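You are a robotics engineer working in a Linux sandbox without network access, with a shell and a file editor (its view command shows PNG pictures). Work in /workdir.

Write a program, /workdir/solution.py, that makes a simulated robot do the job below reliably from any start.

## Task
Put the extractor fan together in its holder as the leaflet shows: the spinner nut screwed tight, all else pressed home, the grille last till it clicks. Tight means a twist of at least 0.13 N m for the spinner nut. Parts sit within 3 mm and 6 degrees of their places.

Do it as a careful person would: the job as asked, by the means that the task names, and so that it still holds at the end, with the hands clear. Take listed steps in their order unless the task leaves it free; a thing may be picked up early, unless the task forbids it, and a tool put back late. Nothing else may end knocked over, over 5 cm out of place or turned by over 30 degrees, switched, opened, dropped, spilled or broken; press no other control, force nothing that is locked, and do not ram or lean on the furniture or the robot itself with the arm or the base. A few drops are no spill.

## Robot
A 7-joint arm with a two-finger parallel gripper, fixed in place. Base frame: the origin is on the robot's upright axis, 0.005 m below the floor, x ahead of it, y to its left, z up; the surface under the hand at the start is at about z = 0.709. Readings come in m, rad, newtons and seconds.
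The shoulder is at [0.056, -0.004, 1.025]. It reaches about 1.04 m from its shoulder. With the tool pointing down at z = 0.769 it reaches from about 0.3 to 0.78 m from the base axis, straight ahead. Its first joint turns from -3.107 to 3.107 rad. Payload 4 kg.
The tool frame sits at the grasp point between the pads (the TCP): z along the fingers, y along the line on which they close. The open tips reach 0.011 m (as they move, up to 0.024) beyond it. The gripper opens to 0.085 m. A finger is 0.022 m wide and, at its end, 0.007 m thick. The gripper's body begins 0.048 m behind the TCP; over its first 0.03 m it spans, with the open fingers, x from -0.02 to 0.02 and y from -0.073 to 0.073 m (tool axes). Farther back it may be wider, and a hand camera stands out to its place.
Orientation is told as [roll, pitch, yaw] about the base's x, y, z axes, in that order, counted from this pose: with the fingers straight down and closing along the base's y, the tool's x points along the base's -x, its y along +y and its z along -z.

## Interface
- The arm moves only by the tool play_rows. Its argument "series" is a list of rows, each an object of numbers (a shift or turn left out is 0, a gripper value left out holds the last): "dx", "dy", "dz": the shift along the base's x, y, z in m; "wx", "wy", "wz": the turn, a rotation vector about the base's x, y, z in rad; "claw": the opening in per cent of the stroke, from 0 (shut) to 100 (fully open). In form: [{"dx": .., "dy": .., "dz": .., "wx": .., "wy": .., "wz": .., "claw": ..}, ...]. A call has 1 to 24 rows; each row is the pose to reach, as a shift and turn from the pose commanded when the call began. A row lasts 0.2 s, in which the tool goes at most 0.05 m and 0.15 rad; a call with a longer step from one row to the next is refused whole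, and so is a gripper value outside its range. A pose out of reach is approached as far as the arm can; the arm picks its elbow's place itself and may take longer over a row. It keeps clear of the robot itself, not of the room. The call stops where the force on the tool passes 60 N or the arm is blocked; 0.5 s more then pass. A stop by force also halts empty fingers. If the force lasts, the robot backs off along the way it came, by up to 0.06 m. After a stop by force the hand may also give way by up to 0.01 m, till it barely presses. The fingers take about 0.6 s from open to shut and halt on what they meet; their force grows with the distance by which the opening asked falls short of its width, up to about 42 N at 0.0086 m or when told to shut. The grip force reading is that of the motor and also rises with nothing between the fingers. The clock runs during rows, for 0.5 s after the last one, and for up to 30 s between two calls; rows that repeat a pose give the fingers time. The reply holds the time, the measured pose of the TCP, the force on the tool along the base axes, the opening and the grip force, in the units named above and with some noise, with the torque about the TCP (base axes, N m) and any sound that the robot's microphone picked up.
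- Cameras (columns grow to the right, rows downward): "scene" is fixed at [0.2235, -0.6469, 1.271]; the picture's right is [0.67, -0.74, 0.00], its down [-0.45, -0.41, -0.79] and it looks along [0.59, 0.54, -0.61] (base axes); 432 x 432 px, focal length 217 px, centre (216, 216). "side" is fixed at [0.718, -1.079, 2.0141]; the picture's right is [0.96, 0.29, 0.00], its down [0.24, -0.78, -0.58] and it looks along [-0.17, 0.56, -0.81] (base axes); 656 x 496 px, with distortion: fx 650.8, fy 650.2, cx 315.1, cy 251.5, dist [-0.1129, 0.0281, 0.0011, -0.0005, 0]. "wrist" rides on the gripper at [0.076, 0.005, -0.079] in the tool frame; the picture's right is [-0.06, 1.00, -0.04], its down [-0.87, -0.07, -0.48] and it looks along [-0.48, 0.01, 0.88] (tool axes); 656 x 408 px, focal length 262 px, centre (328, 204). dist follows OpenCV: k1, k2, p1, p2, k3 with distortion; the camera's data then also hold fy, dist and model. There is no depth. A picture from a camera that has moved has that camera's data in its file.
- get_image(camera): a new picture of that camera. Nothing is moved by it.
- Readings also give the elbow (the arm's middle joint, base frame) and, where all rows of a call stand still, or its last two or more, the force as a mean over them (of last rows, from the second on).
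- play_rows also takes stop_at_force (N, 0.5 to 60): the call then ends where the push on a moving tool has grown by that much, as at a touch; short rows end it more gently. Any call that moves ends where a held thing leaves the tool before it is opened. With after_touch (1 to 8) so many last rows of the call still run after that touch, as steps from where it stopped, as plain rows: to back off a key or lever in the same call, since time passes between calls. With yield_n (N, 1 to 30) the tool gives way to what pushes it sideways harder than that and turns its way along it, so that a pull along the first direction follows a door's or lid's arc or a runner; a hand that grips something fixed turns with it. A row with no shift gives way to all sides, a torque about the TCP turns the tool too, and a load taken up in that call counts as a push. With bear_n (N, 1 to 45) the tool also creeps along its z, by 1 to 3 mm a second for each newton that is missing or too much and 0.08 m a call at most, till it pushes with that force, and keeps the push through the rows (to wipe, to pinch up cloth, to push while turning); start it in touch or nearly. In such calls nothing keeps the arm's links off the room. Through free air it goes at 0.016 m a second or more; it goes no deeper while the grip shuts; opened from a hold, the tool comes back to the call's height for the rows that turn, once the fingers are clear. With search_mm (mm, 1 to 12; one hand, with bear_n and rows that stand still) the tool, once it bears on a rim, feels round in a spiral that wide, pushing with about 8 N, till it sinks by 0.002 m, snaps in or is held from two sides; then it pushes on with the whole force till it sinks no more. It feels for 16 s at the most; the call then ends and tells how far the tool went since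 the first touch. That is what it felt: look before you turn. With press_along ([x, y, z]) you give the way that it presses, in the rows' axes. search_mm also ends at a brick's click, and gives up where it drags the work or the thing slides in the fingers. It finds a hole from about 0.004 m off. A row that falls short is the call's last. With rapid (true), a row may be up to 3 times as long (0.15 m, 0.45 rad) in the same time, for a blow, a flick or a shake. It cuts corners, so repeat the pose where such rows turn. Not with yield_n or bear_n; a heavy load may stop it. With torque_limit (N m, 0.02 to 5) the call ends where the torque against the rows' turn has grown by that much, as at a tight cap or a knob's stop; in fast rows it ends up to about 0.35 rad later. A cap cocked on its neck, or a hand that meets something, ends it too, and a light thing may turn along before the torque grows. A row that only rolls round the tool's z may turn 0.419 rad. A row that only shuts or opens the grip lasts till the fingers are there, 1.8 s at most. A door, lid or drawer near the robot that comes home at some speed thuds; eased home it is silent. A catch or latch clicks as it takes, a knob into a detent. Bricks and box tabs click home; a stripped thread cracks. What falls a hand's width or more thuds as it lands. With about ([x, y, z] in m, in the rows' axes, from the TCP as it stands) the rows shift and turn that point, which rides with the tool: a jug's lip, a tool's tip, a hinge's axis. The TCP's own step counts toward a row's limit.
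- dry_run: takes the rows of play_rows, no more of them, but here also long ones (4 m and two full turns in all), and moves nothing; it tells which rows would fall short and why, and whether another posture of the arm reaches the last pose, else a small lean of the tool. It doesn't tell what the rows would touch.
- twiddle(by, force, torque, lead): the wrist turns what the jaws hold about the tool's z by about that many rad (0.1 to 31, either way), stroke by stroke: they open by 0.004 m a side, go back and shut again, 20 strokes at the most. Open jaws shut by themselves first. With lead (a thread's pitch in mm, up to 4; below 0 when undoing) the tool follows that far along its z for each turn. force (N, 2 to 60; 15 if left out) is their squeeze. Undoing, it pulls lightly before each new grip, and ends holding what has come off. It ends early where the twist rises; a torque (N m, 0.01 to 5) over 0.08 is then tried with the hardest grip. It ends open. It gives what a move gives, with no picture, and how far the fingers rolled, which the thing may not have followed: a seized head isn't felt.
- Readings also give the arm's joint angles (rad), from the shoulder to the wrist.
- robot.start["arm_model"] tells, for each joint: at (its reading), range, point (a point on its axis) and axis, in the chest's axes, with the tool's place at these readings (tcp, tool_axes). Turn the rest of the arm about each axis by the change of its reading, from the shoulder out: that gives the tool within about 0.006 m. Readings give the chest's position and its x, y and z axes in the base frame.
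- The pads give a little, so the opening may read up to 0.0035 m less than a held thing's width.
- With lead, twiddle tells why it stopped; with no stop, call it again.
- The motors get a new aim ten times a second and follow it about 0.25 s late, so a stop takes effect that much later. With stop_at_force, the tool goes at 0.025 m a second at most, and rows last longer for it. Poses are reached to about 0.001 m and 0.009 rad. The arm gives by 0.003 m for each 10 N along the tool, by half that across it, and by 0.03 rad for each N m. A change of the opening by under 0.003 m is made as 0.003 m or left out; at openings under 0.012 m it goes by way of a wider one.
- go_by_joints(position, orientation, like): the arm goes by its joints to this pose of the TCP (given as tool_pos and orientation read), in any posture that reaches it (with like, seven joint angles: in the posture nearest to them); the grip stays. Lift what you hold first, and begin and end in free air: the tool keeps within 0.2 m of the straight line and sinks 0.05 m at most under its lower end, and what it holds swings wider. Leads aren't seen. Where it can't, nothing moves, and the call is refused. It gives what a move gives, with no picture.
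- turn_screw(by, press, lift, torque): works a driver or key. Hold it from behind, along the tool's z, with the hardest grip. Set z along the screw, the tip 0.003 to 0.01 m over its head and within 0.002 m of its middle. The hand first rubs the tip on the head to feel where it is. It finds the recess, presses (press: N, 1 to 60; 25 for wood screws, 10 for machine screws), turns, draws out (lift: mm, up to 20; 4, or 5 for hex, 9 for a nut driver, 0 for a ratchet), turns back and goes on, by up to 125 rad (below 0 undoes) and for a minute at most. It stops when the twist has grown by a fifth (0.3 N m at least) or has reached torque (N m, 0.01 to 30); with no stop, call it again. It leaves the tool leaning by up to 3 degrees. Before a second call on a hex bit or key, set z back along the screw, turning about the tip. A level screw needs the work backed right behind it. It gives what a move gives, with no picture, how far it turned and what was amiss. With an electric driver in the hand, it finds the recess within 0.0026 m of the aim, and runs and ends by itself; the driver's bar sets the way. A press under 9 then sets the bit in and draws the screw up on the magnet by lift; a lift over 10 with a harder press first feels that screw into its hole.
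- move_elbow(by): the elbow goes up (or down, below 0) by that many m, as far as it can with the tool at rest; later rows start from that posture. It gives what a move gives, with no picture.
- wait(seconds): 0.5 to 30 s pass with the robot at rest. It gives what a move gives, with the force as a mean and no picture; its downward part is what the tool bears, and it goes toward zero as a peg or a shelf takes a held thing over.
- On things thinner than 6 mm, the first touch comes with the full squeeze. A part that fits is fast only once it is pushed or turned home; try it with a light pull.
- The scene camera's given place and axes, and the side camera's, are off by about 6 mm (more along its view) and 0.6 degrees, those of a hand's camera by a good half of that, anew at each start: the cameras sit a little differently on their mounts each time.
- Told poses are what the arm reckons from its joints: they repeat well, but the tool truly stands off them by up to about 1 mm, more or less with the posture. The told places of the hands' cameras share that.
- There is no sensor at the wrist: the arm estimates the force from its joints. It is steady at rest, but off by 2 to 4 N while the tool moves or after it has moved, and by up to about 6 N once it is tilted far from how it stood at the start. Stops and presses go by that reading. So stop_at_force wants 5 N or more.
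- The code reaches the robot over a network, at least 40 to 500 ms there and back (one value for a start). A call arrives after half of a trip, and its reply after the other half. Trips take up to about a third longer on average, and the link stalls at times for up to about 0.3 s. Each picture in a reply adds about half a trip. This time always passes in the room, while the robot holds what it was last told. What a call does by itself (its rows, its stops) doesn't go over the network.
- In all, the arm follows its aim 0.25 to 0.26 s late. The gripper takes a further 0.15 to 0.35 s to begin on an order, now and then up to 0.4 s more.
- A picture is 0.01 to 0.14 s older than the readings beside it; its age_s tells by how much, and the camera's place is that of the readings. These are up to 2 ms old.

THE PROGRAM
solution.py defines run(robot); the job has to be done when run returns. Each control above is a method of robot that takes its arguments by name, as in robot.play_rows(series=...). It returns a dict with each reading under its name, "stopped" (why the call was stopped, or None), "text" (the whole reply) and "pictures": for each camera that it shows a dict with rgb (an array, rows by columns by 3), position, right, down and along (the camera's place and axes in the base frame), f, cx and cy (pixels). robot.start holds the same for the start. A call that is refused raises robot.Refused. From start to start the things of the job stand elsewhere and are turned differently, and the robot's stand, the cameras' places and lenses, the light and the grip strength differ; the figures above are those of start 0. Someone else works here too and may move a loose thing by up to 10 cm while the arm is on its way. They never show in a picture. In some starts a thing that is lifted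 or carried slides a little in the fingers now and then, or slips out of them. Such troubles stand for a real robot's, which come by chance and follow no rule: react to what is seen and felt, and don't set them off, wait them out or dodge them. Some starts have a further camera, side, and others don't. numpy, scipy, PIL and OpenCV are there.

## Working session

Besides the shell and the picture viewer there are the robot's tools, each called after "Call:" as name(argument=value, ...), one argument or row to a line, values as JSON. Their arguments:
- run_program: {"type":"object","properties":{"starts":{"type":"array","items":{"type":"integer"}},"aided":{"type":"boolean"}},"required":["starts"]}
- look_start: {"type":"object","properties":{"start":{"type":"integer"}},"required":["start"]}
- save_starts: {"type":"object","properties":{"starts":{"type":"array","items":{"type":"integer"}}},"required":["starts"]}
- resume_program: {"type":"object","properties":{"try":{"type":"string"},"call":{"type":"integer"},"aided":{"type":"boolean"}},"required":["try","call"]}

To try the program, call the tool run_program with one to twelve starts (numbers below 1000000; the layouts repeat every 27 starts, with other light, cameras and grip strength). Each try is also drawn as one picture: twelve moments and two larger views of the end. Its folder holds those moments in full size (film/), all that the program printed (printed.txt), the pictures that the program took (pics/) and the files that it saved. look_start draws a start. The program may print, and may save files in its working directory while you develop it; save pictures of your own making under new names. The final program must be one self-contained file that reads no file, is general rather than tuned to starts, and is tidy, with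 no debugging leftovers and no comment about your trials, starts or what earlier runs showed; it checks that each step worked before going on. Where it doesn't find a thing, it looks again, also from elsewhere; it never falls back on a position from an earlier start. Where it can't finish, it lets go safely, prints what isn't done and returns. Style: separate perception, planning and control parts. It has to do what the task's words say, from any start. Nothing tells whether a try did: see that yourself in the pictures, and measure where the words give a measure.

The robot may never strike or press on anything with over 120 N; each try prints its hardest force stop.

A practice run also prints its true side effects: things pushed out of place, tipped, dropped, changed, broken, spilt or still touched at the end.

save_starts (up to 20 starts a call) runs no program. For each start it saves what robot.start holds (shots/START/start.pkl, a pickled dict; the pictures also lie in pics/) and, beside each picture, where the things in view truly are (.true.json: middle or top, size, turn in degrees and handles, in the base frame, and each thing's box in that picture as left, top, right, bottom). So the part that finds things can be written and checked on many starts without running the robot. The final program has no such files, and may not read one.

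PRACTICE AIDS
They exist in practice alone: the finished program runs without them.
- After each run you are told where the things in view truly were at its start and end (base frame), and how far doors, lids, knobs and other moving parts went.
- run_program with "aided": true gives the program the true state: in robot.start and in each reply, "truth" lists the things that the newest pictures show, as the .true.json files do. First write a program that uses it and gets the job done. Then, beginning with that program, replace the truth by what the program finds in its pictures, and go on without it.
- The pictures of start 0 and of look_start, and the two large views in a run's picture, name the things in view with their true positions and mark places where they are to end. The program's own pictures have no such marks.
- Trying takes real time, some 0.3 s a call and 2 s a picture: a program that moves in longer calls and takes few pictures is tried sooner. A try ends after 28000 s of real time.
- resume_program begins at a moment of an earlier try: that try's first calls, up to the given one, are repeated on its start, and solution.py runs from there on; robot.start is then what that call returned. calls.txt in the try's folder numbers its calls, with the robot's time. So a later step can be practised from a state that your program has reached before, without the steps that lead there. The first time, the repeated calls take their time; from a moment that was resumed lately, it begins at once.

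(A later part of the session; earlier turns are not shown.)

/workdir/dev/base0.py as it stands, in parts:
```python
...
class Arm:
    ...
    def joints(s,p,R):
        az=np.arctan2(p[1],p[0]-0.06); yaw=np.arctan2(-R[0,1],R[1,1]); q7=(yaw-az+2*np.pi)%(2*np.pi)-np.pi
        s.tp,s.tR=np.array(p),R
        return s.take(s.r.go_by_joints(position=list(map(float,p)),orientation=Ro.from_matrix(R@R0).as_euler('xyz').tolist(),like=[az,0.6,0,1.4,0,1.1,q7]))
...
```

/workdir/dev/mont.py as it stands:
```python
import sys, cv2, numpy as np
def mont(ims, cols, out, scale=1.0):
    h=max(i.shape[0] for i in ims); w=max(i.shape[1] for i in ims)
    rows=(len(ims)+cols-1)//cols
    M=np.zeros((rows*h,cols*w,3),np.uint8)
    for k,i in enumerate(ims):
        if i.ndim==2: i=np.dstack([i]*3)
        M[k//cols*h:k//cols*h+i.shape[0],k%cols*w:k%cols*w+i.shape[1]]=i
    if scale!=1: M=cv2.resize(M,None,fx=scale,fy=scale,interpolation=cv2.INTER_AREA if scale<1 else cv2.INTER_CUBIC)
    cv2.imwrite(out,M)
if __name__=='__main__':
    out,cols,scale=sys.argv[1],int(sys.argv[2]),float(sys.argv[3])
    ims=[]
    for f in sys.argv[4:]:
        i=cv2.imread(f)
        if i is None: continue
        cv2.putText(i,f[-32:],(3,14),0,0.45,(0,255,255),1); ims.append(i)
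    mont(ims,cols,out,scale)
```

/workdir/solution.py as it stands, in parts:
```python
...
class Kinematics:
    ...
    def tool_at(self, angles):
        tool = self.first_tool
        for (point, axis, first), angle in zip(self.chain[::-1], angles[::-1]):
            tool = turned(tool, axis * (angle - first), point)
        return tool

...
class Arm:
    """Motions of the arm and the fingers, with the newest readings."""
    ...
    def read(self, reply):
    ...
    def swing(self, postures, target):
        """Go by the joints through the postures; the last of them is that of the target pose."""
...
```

```bash
cd /workdir && ls runs/014_start128 && grep -n "==" runs/014_start128/printed.txt; awk '/SCENE/{p=1} p' runs/014_start128/printed.txt | head -135 | cut -c1-190
```

```text
calls.txt
film
film.png
log.pkl
pics
printed.txt
solution.py
38:== motor call 36 cpu 13
88:== impeller call 79 cpu 19
120:== spinner nut call 106 cpu 21
155:== timer module call 136 cpu 23
SCENE [517.7, -142.7, 806.1] -95.2 [0.877, 1.021] zt 739.5 mount [0.8, 4.3, -5.2] missing []
== motor call 36 cpu 13
   .37 play {'d': [0.0, 0.0, 0.0]} t90 [541.0, 293.7, 869.1] [0.0, 0.0, -2.59] F [2.0, -2.0, -0.0] g85.1 
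   .38 go_b  t94 [297.4, -224.7, 898.7] [-0.0, 0.3, 2.36] F [1.0, -0.0, 0.0] g85.1 
   .39 pic ([0.337, -0.263, 0.757], -57.0, 90)
   .40 go_b  t100 [315.9, -246.9, 863.7] [0.0, -0.2, 0.26] F [-0.0, 0.0, -1.0] g85.1 
   .41 pic ([0.337, -0.263, 0.757], -57.0, 90)
 PLAN [337.3, -263.1, 757.0] flips 1 ('to', [473.0, -420.0], 0) pitch 28.0 w [35.1, 53.1]
   .42 play {'d': [0.0, 0.0, 0.0]} t103 [315.9, -247.3, 864.2] [-0.0, -0.2, 0.26] F [1.0, -0.0, -0.0] g53.1 
   .43 go_b  t108 [332.0, -255.6, 826.5] [0.0, -0.48, 2.14] F [-1.0, -1.0, 0.0] g53.1 
   .44 pic ([0.337, -0.263, 0.757], -57.0, 90)
   .45 play {'stop_at_force': 10, 'd': [-0.6, 0.6, -55.1]} t111 [331.2, -254.1, 770.9] [0.0, -0.48, 2.15] F [-0.0, 0.0, 2.0] g53.1 
   .46 play {'d': [0.0, 0.0, 0.0]} t113 [331.2, -254.4, 771.4] [-0.0, -0.48, 2.16] F [1.0, -0.0, 1.0] g35.3 
   .47 play {'d': [0.0, 0.0, 55.0]} t114 [331.0, -254.8, 826.7] [-0.0, -0.48, 2.16] F [-0.0, -0.0, -1.0] g35.3 
   .48 go_b  t117 [399.7, -290.3, 825.1] [-0.1, -0.01, 2.15] F [-1.0, -0.0, -2.0] g35.3 
   .49 go_b  t119 [450.1, -336.5, 823.5] [-0.15, 0.41, 2.09] F [0.0, -0.0, -4.0] g35.3 
   .50 go_b  t122 [472.7, -383.4, 821.6] [-0.15, 0.78, 2.04] F [2.0, 1.0, -6.0] g35.3 
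   .51 go_b  t124 [465.5, -407.9, 819.9] [-0.0, 1.09, 2.14] F [4.0, 2.0, -4.0] g35.3 
   .52 pic ([0.473, -0.42, 0.83], 123.0, 0)
 HELD d [-0.1, 0.1, 0.3] [0.0, 0.9, 0.0] s0.50
   .53 play {'d': [-0.7, 0.3, -24.7]} t125 [464.1, -407.4, 794.5] [0.0, 1.07, 2.15] F [4.0, 1.0, -6.0] g35.3 
   .54 play {'stop_at_force': 8, 'd': [-0.0, -0.0, -22.0]} t127 [464.2, -407.9, 773.1] [-0.0, 1.07, 2.15] F [4.0, 1.0, -5.0] g35.3 
   .55 play {'stop_at_force': 6, 'd': [-0.0, -0.0, -8.5]} t128 [463.8, -407.7, 765.5] [-0.0, 1.07, 2.15] F [3.0, -1.0, -3.0] g35.3 
   .56 play {'d': [0.0, 0.0, 0.0]} t130 [463.7, -407.4, 764.4] [-0.0, 1.07, 2.15] F [2.0, 0.0, -1.0] g49.2 
   .57 play {'d': [0.0, 0.0, 55.0]} t131 [464.5, -407.2, 819.5] [0.0, 1.07, 2.15] F [3.0, 0.0, -2.0] g49.2 
   .58 play {'d': [0.0, 0.0, 0.0]} t132 [464.4, -407.4, 819.7] [-0.0, 1.07, 2.15] F [2.0, 2.0, -3.0] g85.1 
   .59 go_b  t137 [431.2, -384.4, 894.5] [0.0, 0.4, 2.36] F [-1.0, 1.0, -2.0] g85.1 
   .60 pic ([0.471, -0.42, 0.775], 123.0, 0)
   .61 go_b  t142 [467.6, -418.3, 865.7] [0.0, -0.1, 1.05] F [2.0, -0.0, -0.0] g85.1 
   .62 pic ([0.471, -0.42, 0.775], 123.0, 0)
 PLAN [471.1, -420.2, 775.2] flips 0 mount pitch 0.0 w [5.3, 23.3]
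   .63 play {'d': [0.0, 0.0, 0.0]} t146 [467.5, -418.4, 865.8] [0.0, -0.1, 1.05] F [3.0, -0.0, 0.0] g23.1 
   .64 go_b  t150 [471.6, -419.9, 858.4] [0.0, -0.0, 2.36] F [0.0, -0.0, 1.0] g23.1 
   .65 pic ([0.471, -0.42, 0.775], 123.0, 0)
   .66 play {'stop_at_force': 10, 'd': [-0.5, -0.3, -55.5]} t153 [470.7, -420.6, 802.2] [0.0, -0.0, 2.36] F [2.0, 0.0, -1.0] g23.1 
   .67 play {'d': [0.0, 0.0, 0.0]} t154 [470.6, -420.6, 802.3] [0.0, -0.0, 2.36] F [2.0, 1.0, -1.0] g5.3 
   .68 pic ([0.47, -0.421, 0.775], 123.0, 0)
 HELD d [-0.2, 0.2, 0.0] [-0.0, -0.0, 0.0] s0.54
   .69 play {'d': [0.0, 0.0, 55.0]} t156 [470.9, -421.2, 858.3] [0.0, -0.0, 2.36] F [1.0, -1.0, -1.0] g5.3 
   .70 go_b  t158 [518.1, -142.6, 909.4] [-0.0, 0.0, 2.79] F [-1.0, 1.0, -1.0] g5.3 
   .71 pic ([0.518, -0.143, 0.882], 148.0, 0)
 HELD d [-0.2, 0.2, -0.0] [-0.0, -0.3, -0.0] s0.67
 HOUSE d [0.1, -0.2] -0.04
   .72 play {'d': [-0.2, -0.0, -77.4]} t160 [517.6, -142.7, 831.8] [0.0, 0.01, 2.79] F [1.0, -1.0, -2.0] g5.3 
   .73 play {'stop_at_force': 7, 'd': [-0.0, -0.0, -25.4]} t163 [517.8, -142.6, 808.6] [0.0, 0.01, 2.79] F [0.0, -0.0, 2.0] g5.3 
   .74 play {'stop_at_force': 16, 'd': [-0.0, -0.0, -12.2]} t166 [518.1, -142.7, 808.6] [0.0, 0.0, 2.79] F [-0.0, 0.0, 0.0] g5.3 stopped in row 10: the force on the tool changed by as much a
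   .75 play {'stop_at_force': 30, 'd': [-0.0, -0.0, -22.0]} t169 [518.8, -142.9, 808.5] [0.0, 0.01, 2.79] F [0.0, 1.0, 0.0] g5.3 stopped in row 16: the force on the tool changed by as much a
   .76 play {'stop_at_force': 44, 'd': [-0.0, -0.0, -28.2]} t174 [518.0, -142.7, 807.1] [0.0, 0.01, 2.79] F [0.0, 0.0, -1.0] g5.3 stopped in row 22: the force on the tool changed by as much 
   .77 play {'d': [0.0, 0.0, 0.0]} t175 [517.7, -142.8, 806.5] [0.01, 0.01, 2.79] F [1.0, -1.0, 1.0] g11.9 
   .78 play {'d': [0.0, 0.0, 69.5]} t177 [517.6, -142.9, 876.1] [0.0, 0.01, 2.79] F [-0.0, -1.0, -2.0] g11.9 
   .79 pic ([0.518, -0.143, 0.78], 148.0, 0)
== impeller call 79 cpu 19
   .80 play {'d': [0.0, 0.0, 0.0]} t178 [517.9, -142.8, 876.2] [0.0, 0.0, 2.79] F [-0.0, -1.0, -2.0] g85.1 
   .81 go_b  t186 [401.6, 24.7, 898.6] [-0.0, 0.3, -1.31] F [0.0, -0.0, 0.0] g84.8 
   .82 pic ([0.387, 0.061, 0.752], 3.0, 0)
   .83 go_b  t189 [389.9, 64.5, 859.7] [-0.0, -0.1, -0.78] F [0.0, -2.0, -0.0] g85.1 
   .84 pic ([0.387, 0.061, 0.752], 3.0, 0)
 PLAN [387.2, 61.2, 752.3] flips 0 mount pitch 0.0 w [26.3, 44.3]
   .85 play {'d': [0.0, 0.0, 0.0]} t191 [390.1, 64.3, 859.8] [-0.0, -0.1, -0.79] F [-0.0, -2.0, -0.0] g44.9 
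   .86 go_b  t197 [387.4, 61.1, 831.9] [0.0, -0.0, -2.83] F [0.0, 1.0, 0.0] g45.2 
   .87 pic ([0.387, 0.061, 0.752], 3.0, 0)
   .88 play {'stop_at_force': 10, 'd': [-0.3, 0.1, -55.0]} t200 [386.6, 61.0, 777.1] [-0.0, 0.0, -2.84] F [-0.0, -2.0, -1.0] g45.2 
   .89 play {'d': [0.0, 0.0, 0.0]} t201 [386.6, 61.1, 777.1] [-0.0, 0.0, -2.84] F [-0.0, -2.0, -0.0] g25.7 
   .90 pic ([0.387, 0.061, 0.752], 3.0, 0)
 HELD d [-0.8, 0.2, -0.0] [-0.0, -0.0, 0.5] s0.42
   .91 play {'d': [0.0, 0.0, 55.0]} t202 [387.2, 61.0, 832.3] [-0.0, 0.0, -2.84] F [1.0, -0.0, -0.0] g25.7 
   .92 go_b  t204 [470.2, -24.0, 895.7] [0.0, 0.06, 3.12] F [-2.0, -0.0, 0.0] g25.7 
   .93 go_b  t206 [518.6, -143.6, 883.9] [0.0, 0.0, 2.8] F [0.0, -1.0, -0.0] g25.7 
   .94 pic ([0.518, -0.143, 0.859], -34.0, 0)
 HELD d [-0.3, -0.0, -0.2] [0.0, 0.0, -1.6] s0.51
 HOUSE d [0.4, -0.1] 0.1
   .95 play {'d': [0.1, 0.5, -25.2]} t207 [517.9, -142.8, 858.8] [-0.0, -0.0, 2.77] F [1.0, 0.0, -0.0] g25.7 
   .96 play {'d': [0.4, -0.1, -0.0]} t208 [518.7, -142.0, 859.1] [-0.0, -0.0, 2.77] F [0.0, -2.0, 1.0] g25.7 
   .97 play {'d': [-0.0, -0.5, -0.2]} t209 [518.5, -143.4, 859.0] [-0.0, -0.0, 2.77] F [-1.0, -3.0, 0.0] g25.7 
   .98 play {'d': [0.1, 0.2, -0.1]} t210 [518.4, -143.3, 858.9] [-0.0, -0.0, 2.77] F [-1.0, -3.0, 0.0] g25.7 
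   .99 play {'d': [0.1, 0.1, -0.1]} t210 [519.3, -142.9, 858.8] [-0.0, -0.0, 2.77] F [-0.0, -2.0, 1.0] g25.7 
   .100 play {'stop_at_force': 7, 'd': [-0.0, -0.0, -39.7]} t215 [518.6, -142.8, 821.8] [-0.0, 0.0, 2.77] F [-3.0, 0.0, 5.0] g25.7 
   .101 play {'stop_at_force': 16, 'd': [-0.0, -0.0, -13.0]} t217 [518.7, -142.9, 821.9] [-0.0, -0.0, 2.77] F [-0.0, -2.0, 2.0] g25.7 stopped in row 9: the force on the tool changed by as mu
   .102 play {'stop_at_force': 30, 'd': [-0.0, -0.0, -22.9]} t220 [518.7, -142.9, 821.8] [-0.0, 0.0, 2.77] F [-1.0, -1.0, 2.0] g25.7 stopped in row 15: the force on the tool changed by as mu
   .103 play {'stop_at_force': 44, 'd': [-0.0, -0.0, -27.9]} t226 [518.0, -143.1, 819.8] [-0.0, 0.0, 2.78] F [-3.0, -1.0, 4.0] g24.8 stopped in row 23: the force on the tool changed by as mu
   .104 play {'d': [0.0, 0.0, 0.0]} t227 [517.8, -143.1, 819.6] [-0.0, 0.0, 2.78] F [-1.0, -1.0, -1.0] g31.7 
   .105 play {'d': [0.0, 0.0, 56.8]} t228 [518.8, -142.7, 876.1] [0.0, 0.0, 2.78] F [0.0, -1.0, -0.0] g31.7 
   .106 pic ([0.517, -0.143, 0.796], -40.0, 0)
== spinner nut call 106 cpu 21
   .107 play {'d': [0.0, 0.0, 0.0]} t230 [518.9, -143.0, 875.7] [0.0, 0.0, 2.77] F [0.0, -1.0, -0.0] g85.1 
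   .108 go_b  t232 [429.8, -269.2, 898.8] [-0.0, 0.3, 2.36] F [1.0, 0.0, -2.0] g85.1 
   .109 pic ([0.46, -0.293, 0.749], -60.0, 0)
   .110 go_b  t238 [457.1, -290.1, 859.0] [-0.0, -0.1, 0.52] F [1.0, -0.0, 1.0] g85.1 
   .111 pic ([0.46, -0.293, 0.749], -60.0, 0)
 PLAN [460.5, -292.8, 748.7] flips 0 mount pitch 0.0 w [22.4, 40.4]
   .112 play {'d': [0.0, 0.0, 0.0]} t240 [457.2, -290.0, 858.9] [-0.0, -0.1, 0.52] F [1.0, -0.0, 1.0] g40.3 
   .113 go_b  t246 [461.3, -293.1, 821.8] [0.0, -0.0, 2.36] F [-0.0, -2.0, -0.0] g40.3 
   .114 pic ([0.46, -0.293, 0.749], -60.0, 0)
   .115 play {'stop_at_force': 10, 'd': [-1.0, 0.1, -54.9]} t248 [460.0, -293.0, 767.0] [0.0, -0.0, 2.36] F [2.0, 0.0, 1.0] g40.3 
   .116 play {'d': [0.0, 0.0, 0.0]} t250 [460.0, -293.0, 767.0] [0.0, -0.0, 2.36] F [2.0, 0.0, 1.0] g22.1 
   .117 pic ([0.46, -0.293, 0.749], -61.0, 0)
 HELD d [-0.6, 0.1, -0.0] [0.0, -0.0, 0.0] s0.24
   .118 play {'d': [0.0, 0.0, 55.0]} t251 [459.7, -293.1, 822.7] [0.0, -0.0, 2.36] F [4.0, 0.0, -1.0] g22.1 
   .119 go_b  t252 [497.2, -219.3, 889.0] [-0.0, 0.05, 2.58] F [1.0, 1.0, -1.0] g22.1 
   .120 go_b  t254 [519.1, -142.7, 874.2] [0.0, 0.0, 2.79] F [-0.0, 1.0, 1.0] g22.1 
   .121 pic ([0.519, -0.143, 0.856], -36.0, 0)
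 HELD d [0.4, 0.0, -0.1] [0.0, -0.4, -0.0] s0.55
 HOUSE d [-0.5, 0.0] -0.12
   .122 play {'d': [-1.5, -0.2, -25.0]} t255 [516.9, -143.3, 849.0] [0.0, 0.0, 2.79] F [2.0, 1.0, -1.0] g22.1 
   .123 play {'d': [0.4, 0.2, 0.1]} t256 [516.9, -143.3, 849.1] [-0.0, 0.0, 2.79] F [2.0, 0.0, -1.0] g22.1 
   .124 play {'d': [0.4, 0.2, 0.1]} t256 [518.2, -142.6, 849.2] [-0.0, 0.01, 2.79] F [2.0, 0.0, -3.0] g22.1 
   .125 play {'d': [-0.3, -0.1, 0.0]} t257 [517.1, -143.3, 849.3] [0.01, 0.01, 2.79] F [-0.0, -1.0, -2.0] g22.1 
   .126 play {'d': [0.3, 0.2, -0.0]} t258 [518.3, -142.9, 848.9] [0.0, 0.0, 2.79] F [-0.0, -1.0, 1.0] g22.1 
   .127 play {'stop_at_force': 6, 'd': [-0.0, -0.0, -13.7]} t260 [517.6, -142.8, 844.0] [0.0, 0.0, 2.79] F [1.0, -0.0, -1.0] g22.1 stopped in row 6: the force on the tool changed by as much 
   .128 twid {'by': 25, 'force': 20, 'torque': 0.2, 'lead': 1.25} t322 [517.9, -141.6, 839.2] [-0.02, 0.0, -0.71] F [-0.0, 0.0, -3.0] g32.0 
   .129 twid {'by': 25, 'force': 20, 'torque': 0.2, 'lead': 1.25} t381 [517.4, -141.6, 838.5] [-0.01, 0.0, -0.72] F [2.0, -2.0, -0.0] g32.0 
   .130 twid {'by': 25, 'force': 20, 'torque': 0.2, 'lead': 1.25} t446 [517.5, -141.6, 838.0] [0.02, -0.0, 2.28] F [-0.0, -1.0, -1.0] g32.0 the twist at the wrist rose to the torque asked fo
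   .131 play {'d': [0.1, -1.3, -2.5]} t447 [517.4, -143.1, 835.7] [0.02, -0.01, 2.28] F [-1.0, 1.0, 1.0] g32.0 
   .132 play {'d': [0.0, 0.0, 0.0]} t448 [517.7, -142.9, 835.9] [0.02, -0.0, 2.28] F [2.0, 1.0, 1.0] g22.4 
   .133 play {'torque_limit': 0.45, 'd': [0.0, 0.0, 0.0]} t454 [517.6, -142.7, 835.9] [0.01, -0.01, 1.84] F [2.0, 0.0, -1.0] g21.1 stopped in row 17: the torque grew by the amount asked; the
   .134 play {'d': [0.0, 0.0, 0.0]} t456 [518.2, -141.9, 835.8] [0.01, -0.01, 1.84] F [1.0, -0.0, 1.0] g28.1 
   .135 play {'d': [0.0, 0.0, 40.7]} t457 [518.3, -142.1, 876.9] [0.01, -0.01, 1.85] F [1.0, -0.0, -2.0] g28.1 
   .136 pic ([0.517, -0.143, 0.818], -142.0, 0)
== timer module call 136 cpu 23
   .137 play {'d': [0.0, 0.0, 0.0]} t459 [518.3, -142.2, 876.6] [0.01, -0.01, 1.85] F [1.0, -0.0, -2.0] g85.1 
   .138 go_b  t462 [367.8, 204.6, 898.5] [0.0, 0.3, -2.88] F [-0.0, 1.0, -1.0] g85.1 
   .139 pic ([0.404, 0.22, 0.747], 68.0, 90)
   .140 go_b  t466 [388.2, 178.7, 861.3] [0.0, -0.4, 1.31] F [-0.0, 2.0, -1.0] g85.1 
   .141 pic ([0.404, 0.22, 0.747], 68.0, 90)
 MARK [(1.0, [0.004, 0.03]), (-1.0, []), (0.0, []), (-0.0, [0.302])]
 MARK [(1.0, [0.004, 0.03]), (-1.0, []), (0.0, []), (-0.0, [0.302])]
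 PLAN [404.0, 219.8, 746.5] flips 1 ('to', [434.0, 266.0], 0) pitch 28.0 w [47.3, 65.3]
   .142 play {'d': [0.0, 0.0, 0.0]} t468 [388.1, 178.8, 861.3] [0.0, -0.4, 1.31] F [0.0, 2.0, -1.0] g65.3 
   .143 go_b  t470 [401.4, 209.4, 820.6] [0.0, -0.48, 1.32] F [1.0, -0.0, 1.0] g65.3 
   .144 pic ([0.404, 0.22, 0.747], 68.0, 90)
   .145 play {'stop_at_force': 10, 'd': [-0.2, 0.3, -54.9]} t473 [401.1, 209.9, 765.8] [-0.0, -0.48, 1.31] F [0.0, 1.0, -1.0] g65.3 
   .146 play {'d': [0.0, 0.0, 0.0]} t474 [401.0, 209.8, 766.1] [-0.0, -0.48, 1.31] F [-0.0, 1.0, -1.0] g47.5 
   .147 play {'d': [0.0, 0.0, 55.0]} t476 [401.2, 209.6, 820.4] [-0.0, -0.48, 1.31] F [-1.0, 1.0, -0.0] g47.5 
   .148 go_by_joints REFUSED it found no way there; nothing moved
timer module: go_by_joints was refused: it found no way there; nothing moved; trying again
```

```bash
cd /workdir && python3 - <<'E'
import pickle
st,log=pickle.load(open('runs/014_start128/log.pkl','rb'))
for n in (74,76,103,128,129,130,133,148):
    name,kw,d=log[n-1]
    print(n,name, d if isinstance(d,str) else d['text'].replace('\n',' | ')[:700] if n in(128,129,130,133) else [l for l in d['text'].split('\n') if 'heard' in l or 'stopped' in l])
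print(log[147][1]); print(log[146][2]['joint angles'])
E
sed -n '/\.148 /,$p' runs/014_start128/printed.txt | head -50 | cut -c1-170
```

```text
74 play_rows ["stopped in row 10: the force on the tool changed by as much as was asked; the commanded pose now lies on the row's line, as far along as the tool got"]
76 play_rows ['heard: snap', "stopped in row 22: the force on the tool changed by as much as was asked; the commanded pose now lies on the row's line, as far along as the tool got"]
103 play_rows ['heard: snap', "stopped in row 23: the force on the tool changed by as much as was asked; the commanded pose now lies on the row's line, as far along as the tool got"]
128 twiddle time: 321.7 | tool_pos: [0.5179, -0.1416, 0.8392] | orientation: [-0.016, 0.004, -0.712] | force: [-0.5, 0.0, -2.7] | mean force: [-0.62, 0.09, -2.71] | wrist_torque: [-0.14, 0.04, -0.08] | finger_gap: 0.032 | gripper_force: 0.2 | joint angles: [0.291, 0.827, 0.991, 1.702, -0.764, 1.061, -2.899] | elbow: [0.3621, 0.0818, 1.306] | chest position: [0.0, 0.0001, 1.0246] | chest axes: [[1.0, 0.0, 0.0], [0.0, 1.0, 0.0], [0.0, 0.0, 1.0]] | fingers rolled: 16.057 | strokes: 6
129 twiddle time: 381.1 | tool_pos: [0.5174, -0.1416, 0.8385] | orientation: [-0.012, 0.005, -0.719] | force: [1.7, -1.5, -0.5] | mean force: [1.5, -0.92, -0.61] | wrist_torque: [0.18, 0.29, -0.01] | finger_gap: 0.032 | gripper_force: 0.0 | joint angles: [0.293, 0.833, 1.002, 1.703, -0.777, 1.066, -2.894] | elbow: [0.3639, 0.083, 1.3038] | chest position: [0.0, 0.0001, 1.0246] | chest axes: [[1.0, 0.0, 0.0], [0.0, 1.0, 0.0], [0.0, 0.0, 1.0]] | fingers rolled: 12.566 | strokes: 5
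130 twiddle time: 446.4 | tool_pos: [0.5175, -0.1416, 0.838] | orientation: [0.019, -0.005, 2.276] | force: [-0.5, -0.9, -1.1] | mean force: [-0.76, -0.83, -1.16] | wrist_torque: [-0.02, 0.05, -0.07] | finger_gap: 0.032 | gripper_force: 0.1 | joint angles: [-0.145, 0.649, 0.232, 1.679, -0.168, 0.848, -0.421] | elbow: [0.3119, -0.042, 1.3589] | chest position: [0.0, 0.0001, 1.0246] | chest axes: [[1.0, 0.0, 0.0], [0.0, 1.0, 0.0], [0.0, 0.0, 1.0]] | fingers rolled: 10.105 | strokes: 6 | stopped: the twist at the wrist rose to the torque asked for
133 play_rows time: 453.9 | tool_pos: [0.5176, -0.1427, 0.8359] | orientation: [0.012, -0.009, 1.845] | force: [1.6, 0.2, -0.7] | wrist_torque: [0.09, 0.27, 0.18] | finger_gap: 0.0211 | gripper_force: 67.9 | joint angles: [-0.086, 0.661, 0.34, 1.682, -0.272, 0.859, -0.754] | elbow: [0.3189, -0.0279, 1.3548] | joints allow a turn about the tool's z of: [2.967, -4.887] | chest position: [0.0, 0.0001, 1.0246] | chest axes: [[1.0, 0.0, 0.0], [0.0, 1.0, 0.0], [0.0, 0.0, 1.0]] | stopped in row 17: the torque grew by the amount asked; the commanded pose is now the measured one
148 go_by_joints it found no way there; nothing moved
{'position': [0.4480712257941316, 0.25271402428118483, 0.8161392703257505], 'orientation': [4.440892098500626e-16, 1.0907963267948966, -0.7777483543251409], 'like': [0.10241479461711135, 1.14456004256411, 0.0, 1.2926460816053098, -0.7529590466114605, 1.5848167730626546, 2.6188931125875943]}
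[0.197, 0.517, -0.035, 2.288, -1.353, 0.415, -0.773]
   .148 go_by_joints REFUSED it found no way there; nothing moved
timer module: go_by_joints was refused: it found no way there; nothing moved; trying again
   .149 play {'d': [0.0, 0.0, 55.0]} t477 [401.1, 209.7, 876.0] [-0.0, -0.48, 1.31] F [-0.0, -0.0, 0.0] g47.5 
   .150 go_by_joints REFUSED it found no way there; nothing moved
timer module: go_by_joints was refused: it found no way there; nothing moved
   .151 play {'d': [0.0, 0.0, 0.0]} t479 [401.1, 209.6, 876.0] [-0.0, -0.48, 1.31] F [-0.0, -1.0, 0.0] g54.8  heard: thud
   .152 play {'d': [0.0, 0.0, 0.6]} t480 [401.1, 209.6, 876.0] [-0.0, -0.48, 1.31] F [-0.0, -0.0, 0.0] g54.8 
   .153 play {'d': [0.0, 0.0, 0.0]} t481 [401.1, 209.4, 876.8] [-0.0, -0.48, 1.31] F [2.0, 0.0, 0.0] g84.8 
   .154 go_b  t486 [360.9, 288.3, 1014.3] [-0.0, 0.4, -2.88] F [-1.0, 1.0, -2.0] g84.8 
   .155 pic ([0.387, 0.212, 0.747], 155.0, 90)
   .156 go_b  t488 [365.5, 92.3, 1018.3] [-0.0, 0.3, 2.88] F [1.0, 0.0, -3.0] g84.8 
   .157 pic ([0.387, 0.212, 0.747], 155.0, 90)
   .158 go_b  t490 [358.0, -104.7, 1018.9] [0.0, 0.3, 2.09] F [2.0, 0.0, -0.0] g84.8 
   .159 pic ([0.387, 0.212, 0.747], 155.0, 90)
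   .160 go_b  t492 [353.6, -289.6, 1013.7] [-0.0, 0.4, 1.57] F [1.0, 2.0, -2.0] g84.8 
   .161 pic ([0.387, 0.212, 0.747], 155.0, 90)
   .162 go_b  t494 [350.3, -509.4, 1013.6] [0.0, 0.4, 1.31] F [2.0, 0.0, -3.0] g84.8 
   .163 pic ([0.387, 0.212, 0.747], 155.0, 90)
   .164 go_b  t498 [550.3, -91.3, 956.0] [-0.04, 0.28, 1.56] F [-1.0, 0.0, -1.0] g84.8 
   .165 go_b  t501 [372.9, 248.2, 899.2] [-0.0, 0.3, 1.83] F [1.0, 0.0, -0.0] g84.8 
   .166 pic ([0.387, 0.212, 0.747], 155.0, 90)
   .167 go_b  t504 [369.2, 189.5, 860.7] [0.0, -0.3, 1.04] F [0.0, 2.0, -2.0] g84.8 
   .168 pic ([0.387, 0.212, 0.747], 155.0, 90)
 MARK [(1.0, [0.007, 0.003]), (-1.0, []), (0.0, []), (-0.0, [0.285])]
 MARK [(1.0, [0.007, 0.003]), (-1.0, []), (0.0, []), (-0.0, [0.285])]
 PLAN [386.9, 212.4, 746.5] flips 1 ('to', [428.0, 218.0], 1) pitch 0.0 w [22.5, 40.5]
   .169 play {'d': [0.0, 0.0, 0.0]} t507 [369.1, 189.7, 860.4] [0.0, -0.3, 1.05] F [0.0, 2.0, -2.0] g40.3 
   .170 go_b  t510 [387.1, 211.8, 820.6] [-0.0, -0.0, 2.71] F [0.0, -2.0, -1.0] g40.3 
   .171 pic ([0.387, 0.212, 0.747], 155.0, 90)
   .172 play {'stop_at_force': 10, 'd': [-0.3, 0.6, -54.9]} t513 [386.7, 212.5, 765.7] [0.0, 0.0, 2.71] F [1.0, -2.0, 0.0] g40.3 
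   .173 play {'d': [0.0, 0.0, 0.0]} t514 [386.8, 212.5, 765.9] [0.0, 0.0, 2.71] F [1.0, -2.0, 0.0] g22.4 
   .174 play {'d': [0.0, 0.0, 55.0]} t516 [386.4, 212.3, 821.5] [0.0, 0.01, 2.71] F [2.0, 0.0, -2.0] g22.4 
   .175 go_b  t518 [428.8, 206.0, 820.6] [-0.0, -0.0, -3.06] F [-1.0, 2.0, -2.0] g22.4 
   .176 pic ([0.429, 0.206, 0.802], -16.0, 90)
 HELD d [-0.2, 0.1, 0.1] [0.0, 0.4, 0.0] s0.65
   .177 play {'d': [0.2, 0.8, -24.6]} t519 [428.5, 207.3, 796.5] [-0.0, -0.0, -3.05] F [0.0, 0.0, -0.0] g22.4 
   .178 play {'stop_at_force': 8, 'd': [-0.0, -0.0, -22.0]} t521 [428.9, 207.7, 774.1] [-0.0, -0.0, -3.05] F [0.0, 2.0, -0.0] g22.4 
   .179 play {'stop_at_force': 6, 'd': [-0.0, -0.0, -8.5]} t522 [428.5, 207.5, 766.0] [-0.0, -0.0, -3.05] F [-1.0, 0.0, -0.0] g22.4 
   .180 play {'d': [0.0, 0.0, 0.0]} t524 [428.5, 207.4, 766.0] [-0.0, -0.0, -3.05] F [-1.0, 1.0, -0.0] g36.0 
   .181 play {'d': [0.0, 0.0, 55.0]} t525 [428.6, 207.6, 821.0] [-0.0, -0.0, -3.05] F [0.0, 0.0, -1.0] g36.0 
   .182 play {'d': [0.0, 0.0, 0.0]} t526 [428.8, 207.7, 820.9] [-0.0, -0.0, -3.05] F [0.0, 0.0, -1.0] g85.1 
   .183 go_b  t528 [392.4, 191.9, 898.7] [-0.0, 0.3, -2.88] F [0.0, 0.0, -1.0] g85.1 
   .184 pic ([0.429, 0.207, 0.747], 157.0, 90)
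   .185 go_b  t533 [433.0, 251.1, 861.0] [-0.0, -0.4, -1.57] F [2.0, 0.0, -2.0] g85.1 
   .186 pic ([0.429, 0.207, 0.747], 157.0, 90)
 MARK [(1.0, [0.006, 0.007]), (-1.0, []), (0.0, []), (-0.0, [0.015])]
   .187 go_b  t536 [397.5, 214.8, 861.4] [-0.08, -0.2, -3.05] F [-2.0, -2.0, -2.0] g85.1 
   .188 go_b  t540 [424.2, 164.3, 861.5] [-0.01, -0.4, 1.57] F [-0.0, -0.0, -1.0] g85.1 
   .189 pic ([0.429, 0.207, 0.747], 157.0, 90)
 MARK [(1.0, [0.006, 0.007, 0.013]), (-1.0, []), (0.0, [0.298]), (-0.0, [0.016])]
```

```bash
cd /workdir && python3 - <<'E'
import pickle
st,log=pickle.load(open('runs/014_start128/log.pkl','rb'))
seen={}
for name,kw,d in log:
    if name=='get_image':
        for t in d.get('truth',[]): seen.setdefault(t['name'],t)
for k,t in seen.items(): print(k,{a:b for a,b in t.items() if a not in('name','box','boxes')})
E
ls runs/014_start128/pics | head -3; ls runs/014_start128/film; cat dev/last.sh; cat dev/load.py; cat dev/truth.py
```

```text
capacitor {'centre': [0.385, -0.527, 0.751], 'size': [0.03, 0.014, 0.023], 'yaw': 62.0, 'tilt': 0, 'foot_top_z': [0.74, 0.762]}
humidity sensor {'centre': [0.489, 0.132, 0.751], 'size': [0.014, 0.014, 0.023], 'yaw': -15.0, 'tilt': 0, 'foot_top_z': [0.74, 0.762]}
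fan motor {'centre': [0.337, -0.263, 0.757], 'size': [0.035, 0.035, 0.072], 'yaw': -57.0, 'tilt': 90, 'foot_top_z': [0.74, 0.775]}
impeller {'centre': [0.387, 0.061, 0.752], 'size': [0.076, 0.072, 0.026], 'yaw': 3.0, 'tilt': 0, 'foot_top_z': [0.74, 0.765]}
spinner nut {'centre': [0.46, -0.293, 0.749], 'size': [0.023, 0.023, 0.019], 'yaw': -60.0, 'tilt': 0, 'foot_top_z': [0.74, 0.758]}
timer module {'centre': [0.404, 0.22, 0.747], 'size': [0.014, 0.047, 0.023], 'yaw': 68.0, 'tilt': 90, 'foot_top_z': [0.74, 0.754]}
terminal block {'centre': [0.38, -0.335, 0.747], 'size': [0.014, 0.035, 0.021], 'yaw': -6.0, 'tilt': 90, 'foot_top_z': [0.74, 0.754]}
front grille {'centre': [0.606, 0.056, 0.762], 'size': [0.155, 0.155, 0.045], 'yaw': -32.0, 'tilt': 0, 'foot_top_z': [0.74, 0.785]}
fan housing {'centre': [0.518, -0.143, 0.777], 'size': [0.156, 0.156, 0.074], 'yaw': -95.0, 'tilt': 0, 'foot_top_z': [0.741, 0.814]}
leaflet {'centre': [0.795, -0.255, 0.876], 'size': [0.391, 0.169, 0.272], 'yaw': -93.0, 'tilt': 0, 'foot_top_z': [0.74, 1.012]}
000_scene.json
000_scene.png
000_side.json
00_0s.png
01_33s.png
02_63s.png
03_100s.png
04_122s.png
05_154s.png
06_186s.png
07_232s.png
08_322s.png
09_498s.png
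10_588s.png
11_729s.png
#!/bin/bash
ls -d /workdir/runs/* | sort -V | tail -${1:-1}
import glob,sys,pickle
sys.path.insert(0,'/workdir/dev')
import types
_src=''.join(open(f).read() for f in sorted(glob.glob('/workdir/src/*.py')))
import os; _t=f'/workdir/tmp/fan{os.getpid()}.tmp'; open(_t,'w').write(_src); os.replace(_t,'/workdir/tmp/fan.py'); sys.path.insert(0,'/workdir/tmp'); sys.dont_write_bytecode=True
import fan
from fan import *
from mont import mont
np.set_printoptions(precision=4,suppress=True,linewidth=200)
import json,glob,pickle,numpy as np,os
def truth(s):
    T={}
    for k in [j for j in (s%27,s%27+27,s%27+54,s%27+81) if j!=s]+[s]:
        for f in glob.glob(f'/workdir/shots/{k}/pics/*.true.json'):
            for t in json.load(open(f))['things']: T[t['name']]=t
    return T
STARTS=sorted(int(d) for d in os.listdir('/workdir/shots'))
```

View /workdir/runs/014_start128/film.png

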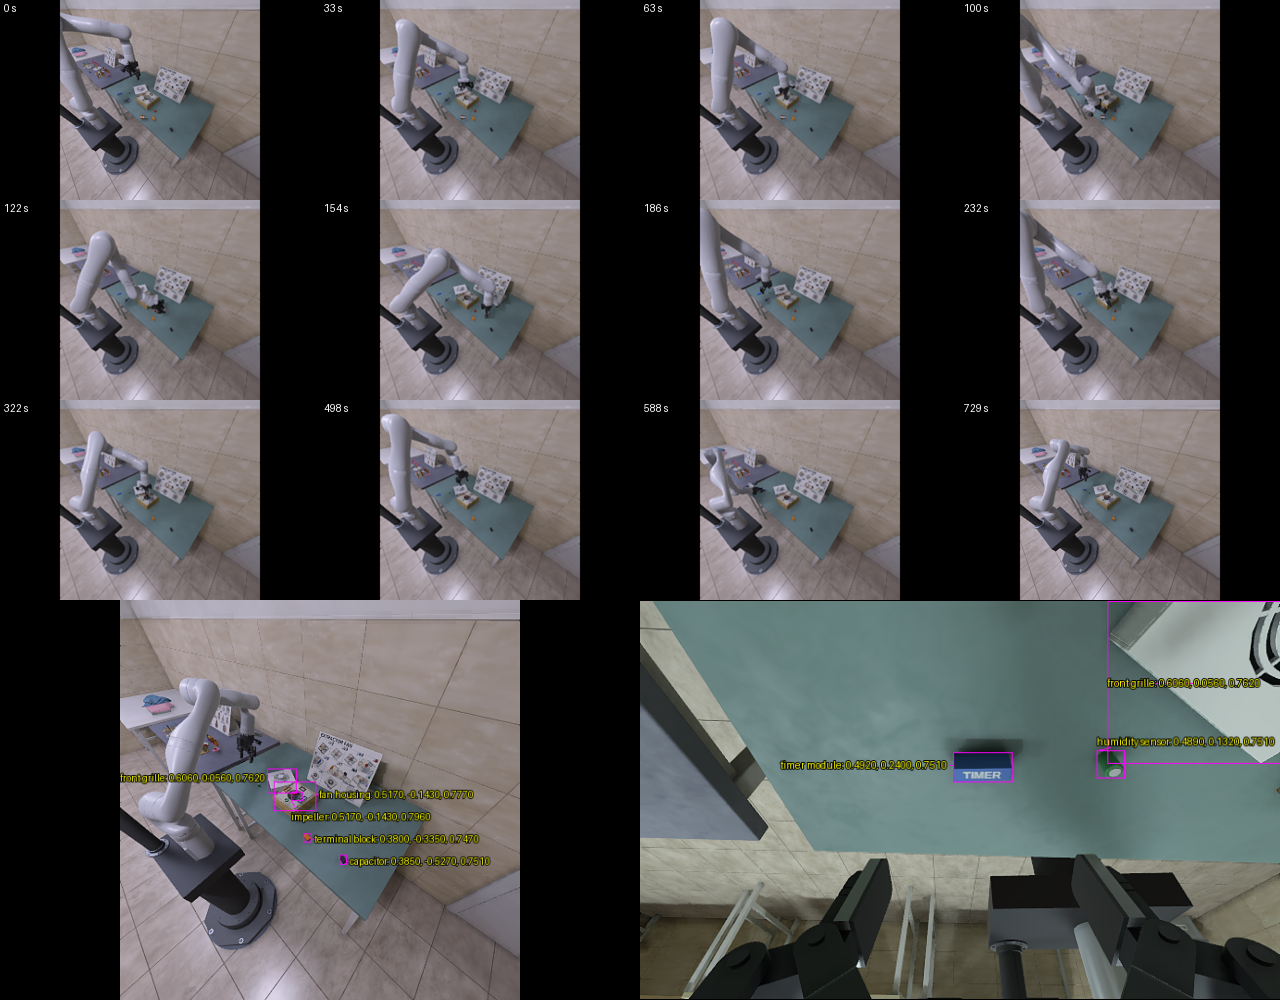

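```bash
cd /workdir && cat src/*.py > solution.py && cat >> solution.py <<'E'

def run(robot):
    arm=Arm(robot); k=arm.kinematics
    goal=np.array([0.10241479461711135, 1.14456004256411, 0.0, 1.2926460816053098, -0.7529590466114605, 1.5848167730626546, 2.6188931125875943])
    a=arm.joints.copy()
    print([np.round(k.tool_at(q)[:3,3],3).tolist() for q in np.linspace(a,goal,9)])
    for s in (1,.9,.8,.7,.6,.5,.3,1,.9,.8):
        q=a+s*(goal-a)
        try: arm.swing([q],k.tool_at(q)); print(s,'ok',arm.joints,arm.pose[:3,3])
        except Setback as e: print(s,e)
E
head -3 runs/014_start128/calls.txt; sed -n 146,150p runs/014_start128/calls.txt | cut -c1-200
```

```text
1 8.8 s go_by_joints
2 8.8 s get_image
3 10.1 s go_by_joints
146 474.5 s play_rows
147 475.9 s play_rows
148 477.3 s play_rows
149 478.9 s play_rows
150 479.6 s play_rows
```

Call:
resume_program(
  try="014_start128",
  call=147,
)

```text
start 128: the program crashed; ended at 476 s after 0 calls; force stops 0; side effects: ut fan timer is still touched; picture: runs/015_start128/film.png
truly, at the start (base frame, m): capacitor middle [0.385, -0.527, 0.751], turned 62.0 degrees; humidity sensor middle [0.489, 0.132, 0.751], turned -15.0 degrees; fan motor middle [0.337, -0.263, 0.757], turned -57.0 degrees; impeller middle [0.387, 0.061, 0.752], turned 3.0 degrees; spinner nut middle [0.46, -0.293, 0.749], turned -60.0 degrees; timer module middle [0.404, 0.22, 0.747], turned 68.0 degrees; terminal block middle [0.38, -0.335, 0.747], turned -6.0 degrees; front grille middle [0.606, 0.056, 0.762], turned -32.0 degrees; fan housing middle [0.518, -0.143, 0.777], turned -95.0 degrees; leaflet middle [0.795, -0.255, 0.876], turned -93.0 degrees
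truly, at the end (base frame, m): capacitor middle [0.385, -0.527, 0.751], turned 62.0 degrees; humidity sensor middle [0.489, 0.132, 0.751], turned -15.0 degrees; fan motor middle [0.517, -0.143, 0.78], turned 136.0 degrees; impeller middle [0.517, -0.143, 0.796], turned -51.0 degrees; spinner nut middle [0.517, -0.143, 0.818], turned -142.0 degrees; timer module middle [0.404, 0.22, 0.801], turned 0.0 degrees; terminal block middle [0.38, -0.335, 0.747], turned -6.0 degrees; front grille middle [0.606, 0.056, 0.762], turned -32.0 degrees; fan housing middle [0.517, -0.143, 0.777], turned -95.0 degrees
Traceback (most recent call last):
  File "solution.py", line 1579, in run
    arm=Arm(robot); k=arm.kinematics
  File "solution.py", line 1191, in __init__
    self.camera = inverse(self.pose) @ camera_of(robot.start["pictures"]["wrist"])
                                                 ~~~~~~~~~~~~~~~~~~~~~~~^^^^^^^^^
KeyError: 'wrist'
```

```bash
cd /workdir && python3 - <<'E'
s=open('solution.py').read()
s=s.replace("    arm=Arm(robot); k=arm.kinematics\n","    print(list(robot.start)); robot.start['pictures']=robot.get_image(camera='wrist')['pictures']\n    arm=Arm(robot); k=arm.kinematics\n")
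open('solution.py','w').write(s)
E
```

```text
(no output)
```

Call:
resume_program(
  try="014_start128",
  call=147,
)

```text
start 128: the program ran to its end; ended at 504 s after 11 calls; force stops 0; side effects: ut fan timer is still touched; picture: runs/016_start128/film.png
truly, at the start (base frame, m): capacitor middle [0.385, -0.527, 0.751], turned 62.0 degrees; humidity sensor middle [0.489, 0.132, 0.751], turned -15.0 degrees; fan motor middle [0.337, -0.263, 0.757], turned -57.0 degrees; impeller middle [0.387, 0.061, 0.752], turned 3.0 degrees; spinner nut middle [0.46, -0.293, 0.749], turned -60.0 degrees; timer module middle [0.404, 0.22, 0.747], turned 68.0 degrees; terminal block middle [0.38, -0.335, 0.747], turned -6.0 degrees; front grille middle [0.606, 0.056, 0.762], turned -32.0 degrees; fan housing middle [0.518, -0.143, 0.777], turned -95.0 degrees; leaflet middle [0.795, -0.255, 0.876], turned -93.0 degrees
truly, at the end (base frame, m): capacitor middle [0.385, -0.527, 0.751], turned 62.0 degrees; humidity sensor middle [0.489, 0.132, 0.751], turned -15.0 degrees; impeller middle [0.517, -0.143, 0.796], turned -51.0 degrees; spinner nut middle [0.517, -0.143, 0.818], turned -142.0 degrees; timer module middle [0.444, 0.3, 0.811], turned -72.0 degrees; terminal block middle [0.38, -0.335, 0.747], turned -6.0 degrees; front grille middle [0.606, 0.056, 0.762], turned -32.0 degrees; fan housing middle [0.517, -0.143, 0.777], turned -95.0 degrees
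['stopped', 'text', 'time', 'tool_pos', 'orientation', 'force', 'wrist_torque', 'finger_gap', 'gripper_force', 'joint angles', 'elbow', "joints allow a turn about the tool's z of", 'chest position', 'chest axes', 'pictures', 'arm_model']
[[0.402, 0.209, 0.82], [0.424, 0.244, 0.824], [0.44, 0.271, 0.827], [0.451, 0.288, 0.829], [0.456, 0.298, 0.83], [0.457, 0.298, 0.828], [0.456, 0.291, 0.826], [0.452, 0.276, 0.821], [0.448, 0.254, 0.816]]
1 go_by_joints was refused: it found no way there; nothing moved
0.9 go_by_joints was refused: it found no way there; nothing moved
0.8 go_by_joints was refused: it found no way there; nothing moved
0.7 ok [ 0.133  0.955 -0.009  1.592 -0.932  1.232  1.595] [0.4568 0.2943 0.8269]
0.6 ok [ 0.147  0.894 -0.002  1.691 -1.002  1.122  1.265] [0.4572 0.2986 0.829 ]
0.5 ok [ 0.159  0.829 -0.005  1.796 -1.065  1.002  0.934] [0.456  0.2976 0.8298]
0.3 ok [ 0.162  0.705 -0.035  1.995 -1.176  0.756  0.251] [0.4446 0.2786 0.828 ]
1 ok [ 0.103  1.148  0.003  1.29  -0.756  1.59   2.621] [0.4482 0.2537 0.8157]
0.9 ok [ 0.098  1.084 -0.03   1.391 -0.796  1.457  2.267] [0.4518 0.2718 0.8208]
0.8 ok [ 0.129  1.019  0.003  1.492 -0.878  1.356  1.944] [0.4543 0.2854 0.8239]
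```

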